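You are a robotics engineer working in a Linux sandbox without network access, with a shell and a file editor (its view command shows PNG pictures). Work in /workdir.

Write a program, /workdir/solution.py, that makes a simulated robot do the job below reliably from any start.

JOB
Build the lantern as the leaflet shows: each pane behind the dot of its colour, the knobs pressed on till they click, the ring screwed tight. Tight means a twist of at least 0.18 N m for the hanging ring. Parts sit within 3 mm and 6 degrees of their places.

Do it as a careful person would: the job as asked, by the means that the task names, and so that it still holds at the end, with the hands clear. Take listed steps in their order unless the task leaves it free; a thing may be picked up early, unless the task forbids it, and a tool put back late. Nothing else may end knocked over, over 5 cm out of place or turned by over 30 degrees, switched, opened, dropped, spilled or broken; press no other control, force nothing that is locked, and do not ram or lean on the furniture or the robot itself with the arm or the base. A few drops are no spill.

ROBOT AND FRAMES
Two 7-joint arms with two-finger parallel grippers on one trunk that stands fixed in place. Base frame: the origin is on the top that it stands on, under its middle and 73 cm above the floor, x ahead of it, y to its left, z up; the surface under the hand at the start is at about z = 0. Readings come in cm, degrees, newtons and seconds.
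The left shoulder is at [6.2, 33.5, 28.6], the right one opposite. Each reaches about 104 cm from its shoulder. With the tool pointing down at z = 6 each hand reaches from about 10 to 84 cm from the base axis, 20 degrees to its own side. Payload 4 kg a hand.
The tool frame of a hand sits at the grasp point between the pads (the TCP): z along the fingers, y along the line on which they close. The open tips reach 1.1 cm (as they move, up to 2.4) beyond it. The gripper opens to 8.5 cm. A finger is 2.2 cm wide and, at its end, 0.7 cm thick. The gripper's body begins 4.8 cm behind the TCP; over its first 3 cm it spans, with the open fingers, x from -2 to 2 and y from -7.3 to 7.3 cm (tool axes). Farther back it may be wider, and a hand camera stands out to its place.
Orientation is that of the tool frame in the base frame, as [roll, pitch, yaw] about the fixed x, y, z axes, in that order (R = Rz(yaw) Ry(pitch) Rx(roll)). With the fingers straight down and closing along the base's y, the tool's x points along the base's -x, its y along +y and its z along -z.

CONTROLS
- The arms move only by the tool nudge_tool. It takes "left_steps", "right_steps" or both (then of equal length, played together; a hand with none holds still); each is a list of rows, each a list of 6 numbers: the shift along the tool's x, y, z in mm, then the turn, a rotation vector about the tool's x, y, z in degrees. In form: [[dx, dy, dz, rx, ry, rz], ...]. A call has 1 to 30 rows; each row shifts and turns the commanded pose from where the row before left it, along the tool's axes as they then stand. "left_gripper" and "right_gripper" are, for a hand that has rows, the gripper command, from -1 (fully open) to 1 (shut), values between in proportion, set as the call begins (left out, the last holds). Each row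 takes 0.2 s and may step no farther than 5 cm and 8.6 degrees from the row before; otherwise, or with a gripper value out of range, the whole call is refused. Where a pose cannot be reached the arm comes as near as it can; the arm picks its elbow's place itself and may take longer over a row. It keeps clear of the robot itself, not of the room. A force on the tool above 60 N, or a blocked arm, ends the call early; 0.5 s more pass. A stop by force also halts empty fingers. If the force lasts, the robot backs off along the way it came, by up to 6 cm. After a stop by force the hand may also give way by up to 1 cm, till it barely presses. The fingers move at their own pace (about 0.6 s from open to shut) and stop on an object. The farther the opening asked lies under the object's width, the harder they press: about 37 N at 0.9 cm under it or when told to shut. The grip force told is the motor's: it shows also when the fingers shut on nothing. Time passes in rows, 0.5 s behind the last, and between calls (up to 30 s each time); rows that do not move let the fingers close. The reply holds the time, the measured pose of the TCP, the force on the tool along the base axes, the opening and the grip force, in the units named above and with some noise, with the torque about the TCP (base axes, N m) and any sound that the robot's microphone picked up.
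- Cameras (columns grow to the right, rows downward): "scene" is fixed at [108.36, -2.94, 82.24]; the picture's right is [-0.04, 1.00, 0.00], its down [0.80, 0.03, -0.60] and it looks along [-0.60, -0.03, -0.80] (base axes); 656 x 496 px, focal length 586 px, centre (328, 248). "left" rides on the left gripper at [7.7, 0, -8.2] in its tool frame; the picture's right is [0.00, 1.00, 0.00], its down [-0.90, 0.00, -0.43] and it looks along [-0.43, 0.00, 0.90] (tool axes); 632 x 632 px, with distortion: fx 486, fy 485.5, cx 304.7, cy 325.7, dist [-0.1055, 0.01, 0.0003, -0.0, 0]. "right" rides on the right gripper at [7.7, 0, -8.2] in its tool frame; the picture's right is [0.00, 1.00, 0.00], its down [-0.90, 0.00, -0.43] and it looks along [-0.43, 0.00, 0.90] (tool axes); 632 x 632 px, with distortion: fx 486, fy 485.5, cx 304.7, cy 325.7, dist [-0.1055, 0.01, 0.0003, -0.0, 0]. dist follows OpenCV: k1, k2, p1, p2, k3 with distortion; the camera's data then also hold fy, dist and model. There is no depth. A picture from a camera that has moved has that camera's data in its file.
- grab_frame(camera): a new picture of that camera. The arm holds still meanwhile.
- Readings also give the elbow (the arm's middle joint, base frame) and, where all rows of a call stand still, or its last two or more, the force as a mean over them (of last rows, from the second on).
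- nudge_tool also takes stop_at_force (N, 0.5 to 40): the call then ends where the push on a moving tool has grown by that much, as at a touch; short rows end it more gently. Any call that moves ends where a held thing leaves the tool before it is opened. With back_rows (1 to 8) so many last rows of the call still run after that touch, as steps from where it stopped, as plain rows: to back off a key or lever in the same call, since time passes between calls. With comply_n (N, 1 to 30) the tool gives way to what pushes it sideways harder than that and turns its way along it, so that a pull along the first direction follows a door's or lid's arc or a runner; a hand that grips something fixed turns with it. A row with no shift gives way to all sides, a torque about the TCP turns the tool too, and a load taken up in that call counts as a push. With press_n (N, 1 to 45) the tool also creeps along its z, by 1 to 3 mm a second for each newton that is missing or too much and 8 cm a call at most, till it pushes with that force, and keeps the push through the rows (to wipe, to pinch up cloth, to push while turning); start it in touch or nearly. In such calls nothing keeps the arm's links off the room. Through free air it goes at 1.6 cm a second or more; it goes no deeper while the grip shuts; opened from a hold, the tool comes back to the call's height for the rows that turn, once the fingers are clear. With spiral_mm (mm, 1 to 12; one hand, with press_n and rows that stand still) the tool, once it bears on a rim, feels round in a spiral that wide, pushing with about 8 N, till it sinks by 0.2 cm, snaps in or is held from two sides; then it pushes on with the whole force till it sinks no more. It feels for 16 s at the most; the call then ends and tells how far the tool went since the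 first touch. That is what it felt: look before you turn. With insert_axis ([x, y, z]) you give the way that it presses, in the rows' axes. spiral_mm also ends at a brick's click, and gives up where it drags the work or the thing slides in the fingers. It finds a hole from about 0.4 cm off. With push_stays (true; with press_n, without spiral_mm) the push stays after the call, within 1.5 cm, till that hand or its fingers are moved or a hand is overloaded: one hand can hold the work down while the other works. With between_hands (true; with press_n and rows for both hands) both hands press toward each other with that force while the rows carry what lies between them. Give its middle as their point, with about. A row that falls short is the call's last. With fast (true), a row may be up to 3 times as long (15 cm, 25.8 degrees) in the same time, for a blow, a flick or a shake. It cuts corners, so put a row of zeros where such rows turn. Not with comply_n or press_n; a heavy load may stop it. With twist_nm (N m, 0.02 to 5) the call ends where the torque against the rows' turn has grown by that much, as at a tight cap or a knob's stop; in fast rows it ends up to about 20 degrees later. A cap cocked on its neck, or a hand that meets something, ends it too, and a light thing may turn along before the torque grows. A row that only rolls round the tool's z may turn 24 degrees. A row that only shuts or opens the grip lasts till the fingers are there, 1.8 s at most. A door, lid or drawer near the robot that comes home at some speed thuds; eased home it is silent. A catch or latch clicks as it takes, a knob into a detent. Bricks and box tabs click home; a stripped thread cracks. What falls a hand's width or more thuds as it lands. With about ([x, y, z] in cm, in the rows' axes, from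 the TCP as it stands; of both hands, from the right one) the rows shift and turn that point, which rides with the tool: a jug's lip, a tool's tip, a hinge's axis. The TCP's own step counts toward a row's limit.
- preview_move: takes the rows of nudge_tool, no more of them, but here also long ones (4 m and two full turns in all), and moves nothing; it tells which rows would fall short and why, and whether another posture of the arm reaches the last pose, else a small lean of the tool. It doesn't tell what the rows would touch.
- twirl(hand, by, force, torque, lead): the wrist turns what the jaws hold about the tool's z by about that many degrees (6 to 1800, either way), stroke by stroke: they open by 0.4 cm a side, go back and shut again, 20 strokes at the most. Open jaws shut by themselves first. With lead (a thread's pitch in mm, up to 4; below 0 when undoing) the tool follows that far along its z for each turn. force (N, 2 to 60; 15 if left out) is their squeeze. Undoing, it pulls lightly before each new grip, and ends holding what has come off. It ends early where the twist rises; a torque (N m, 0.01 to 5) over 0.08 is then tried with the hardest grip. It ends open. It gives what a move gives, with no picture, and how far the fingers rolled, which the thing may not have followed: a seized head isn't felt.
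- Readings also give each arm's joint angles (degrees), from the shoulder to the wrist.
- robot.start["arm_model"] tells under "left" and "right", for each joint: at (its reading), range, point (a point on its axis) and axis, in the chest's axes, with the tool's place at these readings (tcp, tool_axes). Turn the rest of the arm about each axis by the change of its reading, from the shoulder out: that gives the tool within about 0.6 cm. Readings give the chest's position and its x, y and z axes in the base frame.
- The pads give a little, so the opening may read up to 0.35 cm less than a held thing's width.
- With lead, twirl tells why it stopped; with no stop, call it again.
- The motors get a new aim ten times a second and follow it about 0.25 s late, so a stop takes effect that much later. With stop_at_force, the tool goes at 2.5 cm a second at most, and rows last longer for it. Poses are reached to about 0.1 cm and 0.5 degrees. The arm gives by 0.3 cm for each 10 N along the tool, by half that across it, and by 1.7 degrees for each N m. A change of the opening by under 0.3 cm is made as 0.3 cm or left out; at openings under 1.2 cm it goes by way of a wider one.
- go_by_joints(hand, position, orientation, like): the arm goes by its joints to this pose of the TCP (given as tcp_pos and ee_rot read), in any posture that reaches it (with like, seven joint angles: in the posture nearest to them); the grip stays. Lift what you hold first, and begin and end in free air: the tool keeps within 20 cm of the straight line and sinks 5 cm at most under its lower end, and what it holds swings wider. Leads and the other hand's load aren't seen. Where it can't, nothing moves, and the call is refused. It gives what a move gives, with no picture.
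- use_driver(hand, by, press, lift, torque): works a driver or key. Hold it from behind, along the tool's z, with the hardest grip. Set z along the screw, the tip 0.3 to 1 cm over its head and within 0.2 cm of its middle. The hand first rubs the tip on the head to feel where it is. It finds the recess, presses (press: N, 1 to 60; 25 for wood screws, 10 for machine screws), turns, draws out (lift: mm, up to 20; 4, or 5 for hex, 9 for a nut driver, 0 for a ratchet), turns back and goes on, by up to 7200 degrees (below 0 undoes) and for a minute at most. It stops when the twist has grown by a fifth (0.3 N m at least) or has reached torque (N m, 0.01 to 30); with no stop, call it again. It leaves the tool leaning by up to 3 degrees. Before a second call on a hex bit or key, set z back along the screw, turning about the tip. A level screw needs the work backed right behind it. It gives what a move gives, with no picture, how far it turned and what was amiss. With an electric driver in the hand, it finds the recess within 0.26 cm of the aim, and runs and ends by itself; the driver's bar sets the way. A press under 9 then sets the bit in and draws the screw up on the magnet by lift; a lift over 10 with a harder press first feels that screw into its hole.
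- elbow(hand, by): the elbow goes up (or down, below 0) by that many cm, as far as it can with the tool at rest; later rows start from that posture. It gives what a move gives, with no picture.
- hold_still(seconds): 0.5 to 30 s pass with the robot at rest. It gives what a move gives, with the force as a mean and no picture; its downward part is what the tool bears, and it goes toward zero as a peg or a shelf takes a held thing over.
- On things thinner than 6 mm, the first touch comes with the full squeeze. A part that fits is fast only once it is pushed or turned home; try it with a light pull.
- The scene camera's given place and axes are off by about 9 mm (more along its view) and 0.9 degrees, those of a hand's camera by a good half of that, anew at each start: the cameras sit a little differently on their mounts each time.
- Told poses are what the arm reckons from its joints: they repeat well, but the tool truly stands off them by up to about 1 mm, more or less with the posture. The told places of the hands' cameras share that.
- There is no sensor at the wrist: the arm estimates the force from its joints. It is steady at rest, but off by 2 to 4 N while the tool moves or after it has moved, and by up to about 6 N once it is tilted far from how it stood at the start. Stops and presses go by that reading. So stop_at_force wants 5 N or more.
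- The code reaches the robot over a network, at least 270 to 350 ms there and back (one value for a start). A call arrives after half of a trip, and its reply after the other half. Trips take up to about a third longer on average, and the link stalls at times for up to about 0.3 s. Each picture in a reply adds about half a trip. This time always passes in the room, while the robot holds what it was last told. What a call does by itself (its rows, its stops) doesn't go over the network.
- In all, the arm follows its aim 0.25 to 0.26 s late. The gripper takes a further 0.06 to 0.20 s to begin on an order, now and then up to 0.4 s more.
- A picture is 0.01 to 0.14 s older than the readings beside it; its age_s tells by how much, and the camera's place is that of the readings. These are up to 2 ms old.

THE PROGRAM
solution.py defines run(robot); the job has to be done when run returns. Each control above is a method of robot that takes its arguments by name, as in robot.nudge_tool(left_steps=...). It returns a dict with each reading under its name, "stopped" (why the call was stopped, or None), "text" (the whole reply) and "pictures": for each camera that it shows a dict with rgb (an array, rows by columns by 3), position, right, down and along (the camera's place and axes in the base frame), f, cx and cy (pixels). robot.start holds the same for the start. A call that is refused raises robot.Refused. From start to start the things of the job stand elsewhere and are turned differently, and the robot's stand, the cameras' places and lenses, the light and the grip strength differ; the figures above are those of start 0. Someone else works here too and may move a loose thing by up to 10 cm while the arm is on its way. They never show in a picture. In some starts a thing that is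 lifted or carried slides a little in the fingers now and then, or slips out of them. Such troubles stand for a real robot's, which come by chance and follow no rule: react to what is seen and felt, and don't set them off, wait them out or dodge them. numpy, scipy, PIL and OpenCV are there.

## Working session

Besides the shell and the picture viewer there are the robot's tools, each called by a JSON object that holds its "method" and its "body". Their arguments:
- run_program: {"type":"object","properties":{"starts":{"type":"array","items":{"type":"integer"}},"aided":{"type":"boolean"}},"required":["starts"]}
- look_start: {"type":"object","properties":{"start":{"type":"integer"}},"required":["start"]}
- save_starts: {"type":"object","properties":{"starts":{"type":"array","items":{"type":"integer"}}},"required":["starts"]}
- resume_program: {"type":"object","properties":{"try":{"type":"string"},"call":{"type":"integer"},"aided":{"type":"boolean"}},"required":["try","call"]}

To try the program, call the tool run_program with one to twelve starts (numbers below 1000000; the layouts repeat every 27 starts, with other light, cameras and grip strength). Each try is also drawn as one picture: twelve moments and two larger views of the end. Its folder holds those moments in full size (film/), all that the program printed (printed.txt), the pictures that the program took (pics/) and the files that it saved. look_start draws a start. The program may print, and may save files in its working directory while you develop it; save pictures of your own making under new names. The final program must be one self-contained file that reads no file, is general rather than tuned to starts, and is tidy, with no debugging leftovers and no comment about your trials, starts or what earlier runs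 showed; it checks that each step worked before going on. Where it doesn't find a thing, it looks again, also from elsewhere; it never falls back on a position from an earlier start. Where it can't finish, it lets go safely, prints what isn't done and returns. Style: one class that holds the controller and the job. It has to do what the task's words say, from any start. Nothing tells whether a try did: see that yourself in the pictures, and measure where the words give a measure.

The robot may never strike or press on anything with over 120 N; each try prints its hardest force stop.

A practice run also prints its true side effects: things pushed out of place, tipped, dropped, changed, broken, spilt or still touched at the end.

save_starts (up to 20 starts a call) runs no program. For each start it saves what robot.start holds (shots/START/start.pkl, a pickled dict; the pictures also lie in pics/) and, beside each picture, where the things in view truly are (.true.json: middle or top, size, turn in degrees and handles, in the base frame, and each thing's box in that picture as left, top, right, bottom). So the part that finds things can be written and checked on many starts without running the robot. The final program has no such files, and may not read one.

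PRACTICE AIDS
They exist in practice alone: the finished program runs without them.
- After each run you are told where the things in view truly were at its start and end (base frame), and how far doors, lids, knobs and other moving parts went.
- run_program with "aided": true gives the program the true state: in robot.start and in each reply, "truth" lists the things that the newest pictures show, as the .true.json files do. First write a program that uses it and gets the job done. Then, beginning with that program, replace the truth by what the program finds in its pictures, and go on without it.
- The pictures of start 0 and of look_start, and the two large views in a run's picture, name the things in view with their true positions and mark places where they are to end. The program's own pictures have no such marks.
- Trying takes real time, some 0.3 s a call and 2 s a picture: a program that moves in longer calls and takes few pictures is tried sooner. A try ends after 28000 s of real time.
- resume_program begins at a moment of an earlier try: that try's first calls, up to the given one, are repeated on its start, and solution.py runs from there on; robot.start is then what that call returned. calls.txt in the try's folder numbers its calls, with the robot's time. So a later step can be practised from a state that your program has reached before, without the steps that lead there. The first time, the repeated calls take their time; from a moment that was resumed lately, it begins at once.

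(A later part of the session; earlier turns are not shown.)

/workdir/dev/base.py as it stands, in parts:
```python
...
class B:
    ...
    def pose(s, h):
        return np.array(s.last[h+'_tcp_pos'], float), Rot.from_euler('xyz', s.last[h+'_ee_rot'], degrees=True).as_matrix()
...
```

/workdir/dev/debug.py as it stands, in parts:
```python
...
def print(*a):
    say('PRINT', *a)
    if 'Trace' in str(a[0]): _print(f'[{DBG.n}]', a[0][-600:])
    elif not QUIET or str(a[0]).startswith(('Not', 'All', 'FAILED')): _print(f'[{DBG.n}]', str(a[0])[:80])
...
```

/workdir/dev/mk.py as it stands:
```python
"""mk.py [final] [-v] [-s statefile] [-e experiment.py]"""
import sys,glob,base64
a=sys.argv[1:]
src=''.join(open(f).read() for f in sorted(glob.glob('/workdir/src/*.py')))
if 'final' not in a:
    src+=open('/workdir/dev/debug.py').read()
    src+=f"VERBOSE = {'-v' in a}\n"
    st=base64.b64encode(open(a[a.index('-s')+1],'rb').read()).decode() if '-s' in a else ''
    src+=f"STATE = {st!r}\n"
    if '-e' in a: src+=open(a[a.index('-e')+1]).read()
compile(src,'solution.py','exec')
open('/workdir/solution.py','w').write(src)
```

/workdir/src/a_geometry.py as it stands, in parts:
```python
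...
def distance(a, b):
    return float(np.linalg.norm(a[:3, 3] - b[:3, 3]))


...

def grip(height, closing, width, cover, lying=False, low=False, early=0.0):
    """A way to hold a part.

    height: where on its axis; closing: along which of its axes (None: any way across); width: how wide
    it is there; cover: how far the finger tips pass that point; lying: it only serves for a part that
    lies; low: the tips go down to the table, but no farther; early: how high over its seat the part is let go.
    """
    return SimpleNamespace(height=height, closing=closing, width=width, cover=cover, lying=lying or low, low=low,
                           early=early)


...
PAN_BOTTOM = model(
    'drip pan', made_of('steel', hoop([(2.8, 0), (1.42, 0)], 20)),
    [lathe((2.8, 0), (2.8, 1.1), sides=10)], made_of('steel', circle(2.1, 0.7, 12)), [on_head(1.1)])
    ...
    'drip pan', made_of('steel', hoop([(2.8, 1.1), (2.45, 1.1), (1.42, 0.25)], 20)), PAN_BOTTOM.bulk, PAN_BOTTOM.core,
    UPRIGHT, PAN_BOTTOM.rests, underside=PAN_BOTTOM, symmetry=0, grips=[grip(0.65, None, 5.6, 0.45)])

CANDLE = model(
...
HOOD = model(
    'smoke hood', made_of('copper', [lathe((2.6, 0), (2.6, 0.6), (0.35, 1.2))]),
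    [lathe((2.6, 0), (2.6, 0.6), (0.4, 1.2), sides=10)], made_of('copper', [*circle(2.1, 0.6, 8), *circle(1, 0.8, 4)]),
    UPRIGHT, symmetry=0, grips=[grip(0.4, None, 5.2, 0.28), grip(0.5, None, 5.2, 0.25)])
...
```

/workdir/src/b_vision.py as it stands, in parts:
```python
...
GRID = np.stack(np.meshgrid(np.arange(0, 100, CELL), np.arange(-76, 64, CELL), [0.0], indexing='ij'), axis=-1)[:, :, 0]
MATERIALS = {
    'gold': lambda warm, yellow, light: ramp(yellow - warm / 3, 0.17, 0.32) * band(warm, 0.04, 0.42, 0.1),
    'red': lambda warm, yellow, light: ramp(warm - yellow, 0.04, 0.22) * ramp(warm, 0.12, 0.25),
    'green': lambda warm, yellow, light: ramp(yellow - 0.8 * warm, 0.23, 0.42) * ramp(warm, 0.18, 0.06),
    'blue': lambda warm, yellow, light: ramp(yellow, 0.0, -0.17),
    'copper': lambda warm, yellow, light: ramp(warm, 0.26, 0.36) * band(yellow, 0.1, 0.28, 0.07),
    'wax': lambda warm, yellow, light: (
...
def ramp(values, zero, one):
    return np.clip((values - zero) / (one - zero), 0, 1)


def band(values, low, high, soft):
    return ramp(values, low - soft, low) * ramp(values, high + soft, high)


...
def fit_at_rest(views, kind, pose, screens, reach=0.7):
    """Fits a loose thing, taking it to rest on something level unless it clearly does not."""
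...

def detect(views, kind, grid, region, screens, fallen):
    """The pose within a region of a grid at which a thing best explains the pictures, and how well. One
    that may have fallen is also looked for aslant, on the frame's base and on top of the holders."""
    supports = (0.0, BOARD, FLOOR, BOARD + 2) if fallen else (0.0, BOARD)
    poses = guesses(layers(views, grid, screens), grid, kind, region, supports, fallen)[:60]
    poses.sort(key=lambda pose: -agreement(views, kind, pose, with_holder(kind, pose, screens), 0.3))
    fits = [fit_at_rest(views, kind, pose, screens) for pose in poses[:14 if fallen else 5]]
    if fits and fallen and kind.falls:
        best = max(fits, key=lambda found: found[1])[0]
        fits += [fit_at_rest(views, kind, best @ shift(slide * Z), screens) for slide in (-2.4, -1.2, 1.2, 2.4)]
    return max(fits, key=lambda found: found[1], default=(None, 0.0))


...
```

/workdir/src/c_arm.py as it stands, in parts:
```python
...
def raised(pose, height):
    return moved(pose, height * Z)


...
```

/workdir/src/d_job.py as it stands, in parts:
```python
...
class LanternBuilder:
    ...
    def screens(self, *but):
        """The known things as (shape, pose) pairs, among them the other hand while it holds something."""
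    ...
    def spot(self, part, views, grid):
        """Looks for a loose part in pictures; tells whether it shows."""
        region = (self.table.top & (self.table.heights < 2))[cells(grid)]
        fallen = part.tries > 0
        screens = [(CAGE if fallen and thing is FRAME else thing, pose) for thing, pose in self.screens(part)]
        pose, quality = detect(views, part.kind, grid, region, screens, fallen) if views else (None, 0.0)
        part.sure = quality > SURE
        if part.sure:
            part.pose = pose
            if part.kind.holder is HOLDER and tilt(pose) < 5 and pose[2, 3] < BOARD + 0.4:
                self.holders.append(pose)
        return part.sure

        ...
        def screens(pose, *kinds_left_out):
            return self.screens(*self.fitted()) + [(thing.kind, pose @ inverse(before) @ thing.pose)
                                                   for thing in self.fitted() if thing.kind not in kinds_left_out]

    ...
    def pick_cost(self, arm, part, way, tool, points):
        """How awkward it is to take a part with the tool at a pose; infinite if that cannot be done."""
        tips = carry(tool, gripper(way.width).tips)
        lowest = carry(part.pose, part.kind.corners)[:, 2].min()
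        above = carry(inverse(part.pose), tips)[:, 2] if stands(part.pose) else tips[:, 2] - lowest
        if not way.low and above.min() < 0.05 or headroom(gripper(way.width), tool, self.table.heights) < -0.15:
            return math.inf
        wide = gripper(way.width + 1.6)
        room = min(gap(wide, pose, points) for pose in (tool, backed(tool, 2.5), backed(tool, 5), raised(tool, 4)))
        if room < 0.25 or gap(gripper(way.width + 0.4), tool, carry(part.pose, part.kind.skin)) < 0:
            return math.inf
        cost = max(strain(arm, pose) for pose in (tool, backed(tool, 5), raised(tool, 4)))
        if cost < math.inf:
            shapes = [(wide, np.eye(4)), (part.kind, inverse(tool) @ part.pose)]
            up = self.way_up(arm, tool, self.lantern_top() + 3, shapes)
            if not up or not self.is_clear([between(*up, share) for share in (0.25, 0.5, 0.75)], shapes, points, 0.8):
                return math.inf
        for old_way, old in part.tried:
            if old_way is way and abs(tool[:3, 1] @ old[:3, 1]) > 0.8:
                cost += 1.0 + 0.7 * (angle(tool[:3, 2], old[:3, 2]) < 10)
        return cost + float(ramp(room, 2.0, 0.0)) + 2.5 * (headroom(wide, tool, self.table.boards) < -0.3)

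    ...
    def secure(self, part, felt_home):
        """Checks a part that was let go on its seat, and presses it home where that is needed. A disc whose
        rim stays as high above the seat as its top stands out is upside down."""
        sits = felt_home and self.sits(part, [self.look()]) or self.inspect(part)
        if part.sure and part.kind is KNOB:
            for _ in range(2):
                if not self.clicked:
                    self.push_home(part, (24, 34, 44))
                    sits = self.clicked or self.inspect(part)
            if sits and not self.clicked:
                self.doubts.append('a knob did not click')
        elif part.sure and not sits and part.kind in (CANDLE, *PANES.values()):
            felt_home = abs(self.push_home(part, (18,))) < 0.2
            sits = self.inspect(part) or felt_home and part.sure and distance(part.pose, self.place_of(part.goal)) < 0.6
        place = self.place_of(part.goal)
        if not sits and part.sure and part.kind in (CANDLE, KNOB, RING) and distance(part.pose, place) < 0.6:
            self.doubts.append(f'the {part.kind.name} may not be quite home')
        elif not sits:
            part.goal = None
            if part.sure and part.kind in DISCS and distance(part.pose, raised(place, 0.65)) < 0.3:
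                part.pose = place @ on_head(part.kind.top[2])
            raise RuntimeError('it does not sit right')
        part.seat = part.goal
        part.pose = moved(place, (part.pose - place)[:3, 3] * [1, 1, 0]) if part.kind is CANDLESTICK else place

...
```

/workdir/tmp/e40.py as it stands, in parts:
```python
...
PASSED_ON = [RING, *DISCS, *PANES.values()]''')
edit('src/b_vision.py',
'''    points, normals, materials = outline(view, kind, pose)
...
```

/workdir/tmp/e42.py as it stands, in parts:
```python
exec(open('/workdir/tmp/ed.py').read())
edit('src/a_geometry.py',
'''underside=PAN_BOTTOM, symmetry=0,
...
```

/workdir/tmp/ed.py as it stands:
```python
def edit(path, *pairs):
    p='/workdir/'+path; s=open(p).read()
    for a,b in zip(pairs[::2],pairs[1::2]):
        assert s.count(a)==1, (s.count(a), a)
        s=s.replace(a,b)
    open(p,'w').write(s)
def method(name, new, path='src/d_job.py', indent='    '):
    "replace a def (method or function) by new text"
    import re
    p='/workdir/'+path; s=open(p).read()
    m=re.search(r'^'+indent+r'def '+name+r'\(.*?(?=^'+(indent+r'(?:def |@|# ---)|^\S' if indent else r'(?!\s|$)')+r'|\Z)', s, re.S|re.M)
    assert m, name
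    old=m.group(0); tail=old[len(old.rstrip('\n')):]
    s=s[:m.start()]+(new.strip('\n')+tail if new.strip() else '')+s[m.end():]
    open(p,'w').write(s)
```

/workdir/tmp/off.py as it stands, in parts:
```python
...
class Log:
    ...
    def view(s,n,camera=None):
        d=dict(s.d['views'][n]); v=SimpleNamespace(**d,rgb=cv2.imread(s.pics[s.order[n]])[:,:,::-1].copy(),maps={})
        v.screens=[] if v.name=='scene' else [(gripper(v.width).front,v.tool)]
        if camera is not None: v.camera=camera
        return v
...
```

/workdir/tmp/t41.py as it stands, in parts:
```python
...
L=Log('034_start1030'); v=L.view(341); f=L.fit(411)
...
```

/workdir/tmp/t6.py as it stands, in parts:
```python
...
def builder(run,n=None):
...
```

```bash
cd /workdir; cat > tmp/t42.py <<'E'
exec(open('/workdir/tmp/t6.py').read().split("if __name__")[0])
alts={'old':MATERIALS['copper'],'d':lambda warm,yellow,light: ramp(warm,0.25,0.335)*band(yellow,0.1,0.28,0.07)}
for run in sorted(glob.glob('runs/026*')+glob.glob('runs/032*')):
    b=builder(run[5:]); L=b.log
    if not L.pics: continue
    part=next(p for p in b.parts if p.kind is HOOD)
    if part.pose is None: continue
    out=[]
    for k,m in alts.items():
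        MATERIALS['copper']=m
        views=[L.view(n) for n in sorted(L.d['views'])[1:len(b.lookouts)+1]]
        for v in views: v.camera=v.told@b.mounts[v.name]
        p,q=detect(views,HOOD,GRID,b.table.top&(b.table.heights<2),b.screens(part),False); out.append(f'{k} q {q:.2f} d {distance(p,part.pose):.2f}')
    print(run,part.pose[:3,3].round(1),out,flush=True)
E
sed -i "s/^'a':lambda.*$//; s/^'b':lambda.*$//; s/^'c':lambda.*$/'d':lambda warm,yellow,light: ramp(warm,0.25,0.335)*band(yellow,0.1,0.28,0.07)}/" tmp/t41.py; (timeout 550 python3 tmp/t41.py | tail -8) & timeout 550 python3 tmp/t42.py; wait
```

```text
runs/026_start123 [58.1 33.4  0.8] ['old q 0.93 d 0.00', 'd q 0.94 d 0.00']
runs/026_start124 [25.9 41.   0.1] ['old q 0.67 d 0.00', 'd q 0.70 d 0.17']
old table 43 [0.36 0.65 0.7  0.83 0.93]
old held 67 [0.36 0.45 0.58 0.68 0.74]
old seat1 28 [0.69 0.79 0.84 0.88 0.9 ]
old seat2 28 [0.62 0.63 0.63 0.72 0.77]
d table 43 [0.55 0.72 0.77 0.85 0.93]
d held 67 [0.38 0.48 0.58 0.69 0.78]
d seat1 28 [0.73 0.79 0.86 0.89 0.92]
d seat2 28 [0.63 0.64 0.66 0.71 0.77]
runs/026_start125 [20.7 40.  -0. ] ['old q 0.58 d 0.00', 'd q 0.60 d 0.01']
runs/026_start126 [23.6 36.9  0.5] ['old q 0.85 d 0.00', 'd q 0.89 d 0.01']
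runs/026_start127 [61.  39.4  0. ] ['old q 0.85 d 0.00', 'd q 0.88 d 0.00']
runs/026_start128 [24.5 38.5  0.6] ['old q 0.87 d 0.00', 'd q 0.89 d 0.02']
runs/026_start129 [26.5 36.   0.6] ['old q 0.93 d 0.00', 'd q 0.94 d 0.03']
runs/026_start130 [32.3 22.6  0.8] ['old q 0.88 d 0.00', 'd q 0.79 d 0.01']
runs/026_start131 [62.3 29.6  0.8] ['old q 0.86 d 0.00', 'd q 0.88 d 0.01']
runs/026_start132 [30.5 23.3  0.8] ['old q 0.73 d 0.00', 'd q 0.66 d 0.00']
runs/026_start133 [56.7 34.7  0.6] ['old q 0.89 d 0.00', 'd q 0.91 d 0.02']
runs/026_start148 [21.4 29.1  0.8] ['old q 0.90 d 0.00', 'd q 0.83 d 0.01']
runs/032_start1001 [55.8 31.8  0.8] ['old q 0.92 d 0.00', 'd q 0.89 d 0.00']
runs/032_start1014 [57.9 33.5  0.8] ['old q 0.90 d 0.00', 'd q 0.92 d 0.00']
runs/032_start1030 [61.  19.6  0.8] ['old q 0.73 d 0.00', 'd q 0.74 d 0.01']
runs/032_start1040 [26.1 30.5  0.8] ['old q 0.89 d 0.00', 'd q 0.82 d 0.01']
runs/032_start1063 [20.1 40.4 -0.1] ['old q 0.79 d 0.00', 'd q 0.85 d 0.00']
runs/032_start1064 [27.  26.8  0.8] ['old q 0.93 d 0.00', 'd q 0.88 d 0.00']
runs/032_start1066 [21.4 29.1  0.8] ['old q 0.95 d 0.00', 'd q 0.91 d 0.01']
runs/032_start1069 [25.9 40.8  0.4] ['old q 0.75 d 0.00', 'd q 0.79 d 0.03']
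runs/032_start1070 [20.2 40.3  0. ] ['old q 0.79 d 0.00', 'd q 0.84 d 0.01']
runs/032_start1073 [24.4 38.6  0.6] ['old q 0.86 d 0.00', 'd q 0.89 d 0.04']
runs/032_start1079 [21.9 32.   0.8] ['old q 0.97 d 0.00', 'd q 0.96 d 0.00']
runs/032_start130 [32.4 22.6  0.8] ['old q 0.81 d 0.00', 'd q 0.74 d 0.00']
```

```bash
cd /workdir; cat > tmp/e43.py <<'E'
exec(open('/workdir/tmp/ed.py').read())
edit('src/b_vision.py','ramp(warm, 0.26, 0.36) * band','ramp(warm, 0.25, 0.335) * band',
'''def detect(views, kind, grid, region, screens, fallen):
    """The pose within a region of a grid at which a thing best explains the pictures, and how well. One
    that may have fallen is also looked for aslant, on the frame's base and on top of the holders."""
''','''def detect(views, kind, grid, region, screens, fallen, last):
    """The pose within a region of a grid, or near its last one, at which a thing best explains the pictures,
    and how well. One that may have fallen is also looked for aslant, on the frame's base and on the holders."""
''',
'''supports, fallen)[:60]
''','''supports, fallen)[:60]
    poses += [] if last is None else [last]
''')
edit('src/d_job.py','screens, fallen) if views','screens, fallen, part.pose) if views',
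'raised(place, 0.65)) < 0.3','raised(place, 0.62)) < 0.3')
E
python3 tmp/e43.py; awk 'length>120{print FILENAME": "FNR}' src/*.py; diff -r tmp/src_bak_033 src | grep -c '^[<>]'; cat > tmp/t43.py <<'E'
exec(open('/workdir/tmp/t6.py').read().split("if __name__")[0])
# does the last pose (often in mid-air) ever win falsely in searches?
import re
n=0
for run in sorted(glob.glob('runs/026*')+glob.glob('runs/032*')+glob.glob('runs/034*')):
    L=Log(run[5:]); lines=open(run+'/log.txt').read().split('\n')
    cps=[int(re.match(r'\[(\d+)\]',l).group(1)) for l in lines if 'CHECKPOINT' in l]
    for l in lines:
        m=re.match(r'\[(\d+)\]\s+= search (.*?)\s+\[',l)
        if not m: continue
        e=int(m.group(1)); s=max(c for c in cps if c<e); b=builder(run[5:],s)
        for part in b.parts:
            if part.kind.name==m.group(2) and not part.sure and part.pose is not None:
                views=[L.view(k) for k in sorted(L.d['views']) if s<k<=e][:3]
                p,q=fit_at_rest(views,part.kind,part.pose,b.screens(part)); print(run[5:],s,part.kind.name,part.pose[:3,3].round(),'q %.2f'%q,flush=True)
E
timeout 500 python3 tmp/t43.py
```

```text
78
026_start123 164 blue pane [ 37. -45.   4.] q 0.49
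026_start124 466 knob [70. -7.  1.] q 0.00
026_start124 623 smoke hood [31. 40.  0.] q 0.00
026_start124 645 smoke hood [31. 39.  1.] q 0.83
026_start125 627 smoke hood [26. 41. -0.] q 0.91
026_start126 285 blue pane [ 72. -26.  10.] q 0.13
026_start128 541 smoke hood [20. 41.  1.] q 0.80
026_start128 561 smoke hood [26. 40.  0.] q 0.87
026_start132 331 roof [14. 15.  4.] q 0.84
026_start148 587 crown [27. 24. 15.] q 0.00
032_start1014 191 green pane [ 42. -32.  10.] q 0.21
032_start1014 494 knob [ 60. -29.  21.] q 0.09
032_start1014 595 crown [56. 13. 26.] q 0.00
032_start1014 648 smoke hood [58. 34. 13.] q 0.01
032_start1030 67 candlestick [51.  9.  1.] q 0.00
032_start1064 102 drip pan [41. 19.  1.] q 0.00
032_start1066 241 red pane [ 65. -19.  10.] q 0.03
032_start1066 375 roof [12. 17.  4.] q 0.85
032_start1069 92 candlestick [62.  3. -0.] q 0.00
032_start1070 238 red pane [ 65. -19.   4.] q 0.47
032_start1070 453 knob [62.  2. 26.] q 0.00
032_start1073 167 green pane [ 59. -21.   4.] q 0.82
034_start1001 135 drip pan [ 61. -19.   0.] q 0.80
034_start1001 239 crown [ 61. -19.   0.] q 0.91
034_start1001 329 smoke hood [ 61. -19.   0.] q 0.88
034_start1014 117 drip pan [ 61. -19.   0.] q 0.85
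034_start1014 172 roof [44. 26. 12.] q 0.01
034_start1014 239 crown [ 61. -19.   0.] q 0.92
034_start1014 329 smoke hood [ 61. -19.   0.] q 0.94
034_start1030 114 drip pan [27. 25.  0.] q 0.87
034_start1030 222 crown [27. 25.  0.] q 0.89
034_start1030 317 smoke hood [27. 25.  0.] q 0.89
034_start1030 341 smoke hood [27. 25.  1.] q 0.91
034_start1030 364 smoke hood [27. 25.  0.] q 0.86
034_start1030 382 smoke hood [27. 25.  1.] q 0.87
034_start1063 118 drip pan [ 47. -12.   0.] q 0.81
034_start1063 219 crown [ 47. -12.   0.] q 0.91
034_start1063 310 smoke hood [ 47. -12.   0.] q 0.87
034_start1064 71 candlestick [33. 18.  1.] q 0.00
034_start1064 134 drip pan [ 46. -17.   0.] q 0.81
034_start1064 235 crown [ 46. -17.   0.] q 0.92
034_start1064 326 smoke hood [ 46. -17.   0.] q 0.94
034_start1064 354 smoke hood [ 46. -17.  14.] q 0.00
034_start1070 120 drip pan [48. 12.  0.] q 0.81
034_start1070 258 crown [50. 13.  0.] q 0.91
034_start1070 349 smoke hood [48. 12.  0.] q 0.89
```

```bash
cd /workdir; grep -n "width + 1.6" src/*.py; cp -r src tmp/src_bak_034; sed -i 's/way\.width + 1\.6/way.opening/' src/d_job.py; cat > tmp/e44.py <<'E'
exec(open('/workdir/tmp/ed.py').read())
edit('src/a_geometry.py','low=False, early=0.0):','low=False, early=0.0, play=1.6):',
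'''    lies; low: the tips go down to the table, but no farther; early: how high over its seat the part is let go.
''','''    lies; low: the tips go down to the table, but no farther; early: how high over its seat the part is let go;
    play: how much wider the fingers are as they come round it.
''','early=early)','early=early, opening=width + play)',
'''underside=PAN_BOTTOM, symmetry=0, grips=[grip(0.65, None, 5.6, 0.45)])''',
'''underside=PAN_BOTTOM, symmetry=0,
    grips=[grip(0.65, None, 5.6, 0.45), grip(0.5, None, 5.6, 0.25, play=0.6)])''')
E
python3 tmp/e44.py; sed 's/part.kind in DISCS and/part.kind is PAN and/' tmp/t40.py > tmp/t44.py; timeout 500 python3 tmp/t44.py 032_start1001 032_start1063
```

```text
src/d_job.py:471:        wide = gripper(way.width + 1.6)
src/d_job.py:578:        hand, facing, goals = [(gripper(way.width + 1.6), np.eye(4))], part.kind in DISCS, []
src/d_job.py:676:        self.travel(backed(self.refine(part, views) @ inverse(plan.hold), 5), width=plan.way.width + 1.6)
src/d_job.py:690:            self.jaws(way.width + 1.6)
src/d_job.py:746:        self.travel(backed(pose @ inverse(goal.onward), 5), width=way.width + 1.6)
== 032_start1001
drip pan [58. 12.  1.] left cost 3.22 [47.  1. 31.] gap 2.1 [  2.  31.   0. 111. -82.  77. -38.] [   1.   42.    0.  114.  -91.   90. -114.] 6.6s
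drip pan [47.88 -9.84  6.2 ] tilt 0.0 yaw 45.4 ax 0 NONE
== 032_start1063
drip pan [40. 21.  1.] left cost 3.23 [59.  1. 31.] gap 2.1 [  1.  43.   0.  87. -79.  80. 128.] [  0.  51.   0.  89. -90.  90.  50.] 6.1s
drip pan [48.85  6.61  6.2 ] tilt 0.0 yaw 51.4 ax 0 NONE
```

```bash
cd /workdir; cp tmp/src_bak_034/*.py src/; python3 dev/mk.py final; awk 'length>120' solution.py | wc -l; wc -l solution.py; grep -c "^class " solution.py; python3 -m pyflakes solution.py 2>&1 | head; diff tmp/final_033.py solution.py
```

```text
0
1907 solution.py
1
python3.13: No module named pyflakes
169c169
< def model(name, looks, bulk, core, rests, falls=(), opaque=False, holder=None, spacing=0.9, **details):
---
> def model(name, looks, bulk, core, rests, falls=(), opaque=False, holder=None, underside=None, spacing=0.9, **details):
175c175
<     shape of what it may stand in.
---
>     shape of what it may stand in; underside: the kind it looks like from below, if that differs.
180c180
<         opaque=opaque, holder=holder, top=np.vstack(bulk)[:, 2].max() * Z,
---
>         opaque=opaque, holder=holder, underside=underside, top=np.vstack(bulk)[:, 2].max() * Z,
197a198,202
> def on_head(height):
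>     """The pose of a thing of this height that is turned upside down."""
>     return shift(height * Z) @ turn(X, 180)
> 
> 
242a248,250
> PAN_BOTTOM = model(
>     'drip pan', made_of('steel', hoop([(2.8, 0), (1.42, 0)], 20)),
>     [lathe((2.8, 0), (2.8, 1.1), sides=10)], made_of('steel', circle(2.1, 0.7, 12)), [on_head(1.1)])
244,246c252,253
<     'drip pan', made_of('steel', hoop([(2.8, 1.1), (2.45, 1.1), (1.42, 0.25)], 20)),
<     [lathe((2.8, 0), (2.8, 1.1), sides=10)], made_of('steel', circle(2.1, 0.7, 12)),
<     UPRIGHT, symmetry=0, grips=[grip(0.65, None, 5.6, 0.45)])
---
>     'drip pan', made_of('steel', hoop([(2.8, 1.1), (2.45, 1.1), (1.42, 0.25)], 20)), PAN_BOTTOM.bulk, PAN_BOTTOM.core,
>     UPRIGHT, PAN_BOTTOM.rests, underside=PAN_BOTTOM, symmetry=0, grips=[grip(0.65, None, 5.6, 0.45)])
257d263
< UPSIDE_DOWN = shift(12 * Z) @ turn(X, 180)
301c307,308
<     spun(np.eye(4), 30, 10), symmetry=0, grips=[grip(0.65, None, 4.24, 0.45)])
---
>     spun(np.eye(4), 30, 10), spun(on_head(1.7), 30, 10) + on_side(2.12), symmetry=0,
>     grips=[grip(0.65, None, 4.24, 0.45)])
317c324,325
< PASSED_ON = [RING, *PANES.values()]
---
> DISCS = [PAN, CROWN, HOOD]
> PASSED_ON = [RING, *DISCS, *PANES.values()]
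389c397
<     'copper': lambda warm, yellow, light: ramp(warm, 0.26, 0.36) * band(yellow, 0.1, 0.28, 0.07),
---
>     'copper': lambda warm, yellow, light: ramp(warm, 0.25, 0.335) * band(yellow, 0.1, 0.28, 0.07),
502c510,511
<     points, normals, materials = outline(view, kind, pose)
---
>     from_below = kind.underside and (view.camera - pose)[:3, 3] @ pose[:3, 2] < 0
>     points, normals, materials = outline(view, kind.underside if from_below else kind, pose)
643,645c652,654
< def detect(views, kind, grid, region, screens, fallen):
<     """The pose within a region of a grid at which a thing best explains the pictures, and how well. One
<     that may have fallen is also looked for aslant, on the frame's base and on top of the holders."""
---
> def detect(views, kind, grid, region, screens, fallen, last):
>     """The pose within a region of a grid, or near its last one, at which a thing best explains the pictures,
>     and how well. One that may have fallen is also looked for aslant, on the frame's base and on the holders."""
647a657
>     poses += [] if last is None else [last]
828a839,842
> def overturned(pose):
>     return tilt(pose) > 140
> 
> 
1146c1160
<         pose, quality = detect(views, part.kind, grid, region, screens, fallen) if views else (None, 0.0)
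---
>         pose, quality = detect(views, part.kind, grid, region, screens, fallen, part.pose) if views else (None, 0.0)
1257c1271
<         elif stands(part.pose):
---
>         elif stands(part.pose) or overturned(part.pose):
1273c1287
<         upright, axis, found = stands(part.pose), part.pose[:3, 2], []
---
>         upright, axis, found = stands(part.pose) or overturned(part.pose), part.pose[:3, 2], []
1280c1294
<                 at = pose_of(carry(part.pose, way.height * Z), closing, -axis if upright else -Z)
---
>                 at = pose_of(carry(part.pose, way.height * Z), closing, -axis * axis[2] if upright else -Z)
1314c1328
<         top free for a hand that is to take over."""
---
>         top free for a hand that is to take over; on a disc the two hands close crosswise."""
1315a1330,1331
>         if goal.onward is not None and part.kind in DISCS:
>             return [place @ turn(Z, -bearing(hold[1, :3]))] if lean > 130 else []
1358a1375
>         any_spin = not part.kind.symmetry and (stands(goals[0].pose) or goals[0].onward is not None)
1363,1364c1380
<             telling = hold[:3] if part.kind.symmetry or not stands(goals[0].pose) else hold[:3, 2:]
<             key = id(way), tuple(telling.round(1).flat)
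---
>             key = id(way), tuple((hold[:3, 2:] if any_spin else hold[:3]).round(1).flat)
1388c1404
<         poses = [part.pose, part.pose @ UPSIDE_DOWN] if lies and kind in PANES.values() else [part.pose]
---
>         poses = [part.pose, part.pose @ on_head(kind.top[2])] if lies and kind in PANES.values() else [part.pose]
1398c1414,1415
<         """Goals in free air, best low over bare table, where a hand can hold a part out to the other one."""
---
>         """Goals in free air, best low over bare table, where a hand can hold a part out to the other one.
>         For a disc the hands face each other, which turns it over."""
1401,1402c1418,1419
<         hand, goals = [(gripper(way.width + 1.6), np.eye(4))], []
<         for x, y, z, yaw in itertools.product((35, 47, 59), (-14, 0, 14), (13, 22, 31), (60, 90, 120)):
---
>         hand, facing, goals = [(gripper(way.width + 1.6), np.eye(4))], part.kind in DISCS, []
>         for x, y, z, yaw in itertools.product((35, 47, 59), (-14, 0, 14), (13, 22, 31, 37), (60, 90, 120)):
1404,1405c1421,1422
<             pose = pose_of(point, Z, 1.1 * side + Z) @ shift(-way.height * Z)
<             giving = pose_of(pose[:3, 3], pose[:3, 0], -pose[:3, 1])
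---
>             pose = pose_of(point, Z, side if facing else 1.1 * side + Z) @ shift(-way.height * Z)
>             giving = pose_of(pose[:3, 3], pose[:3, 0], side if facing else -pose[:3, 1])
1567c1584
<         way, pose = part.kind.grips[0], self.tool @ self.load.hold
---
>         way, pose = part.kind.grips[0], nearest_alike(part.kind, self.tool @ self.load.hold, goal.pose)
1745c1762,1763
<         """Checks a part that was let go on its seat, and presses it home where that is needed."""
---
>         """Checks a part that was let go on its seat, and presses it home where that is needed. A disc whose
>         rim stays as high above the seat as its top stands out is upside down."""
1761a1780,1781
>             if part.sure and part.kind in DISCS and distance(part.pose, raised(place, 0.62)) < 0.3:
>                 part.pose = place @ on_head(part.kind.top[2])
```

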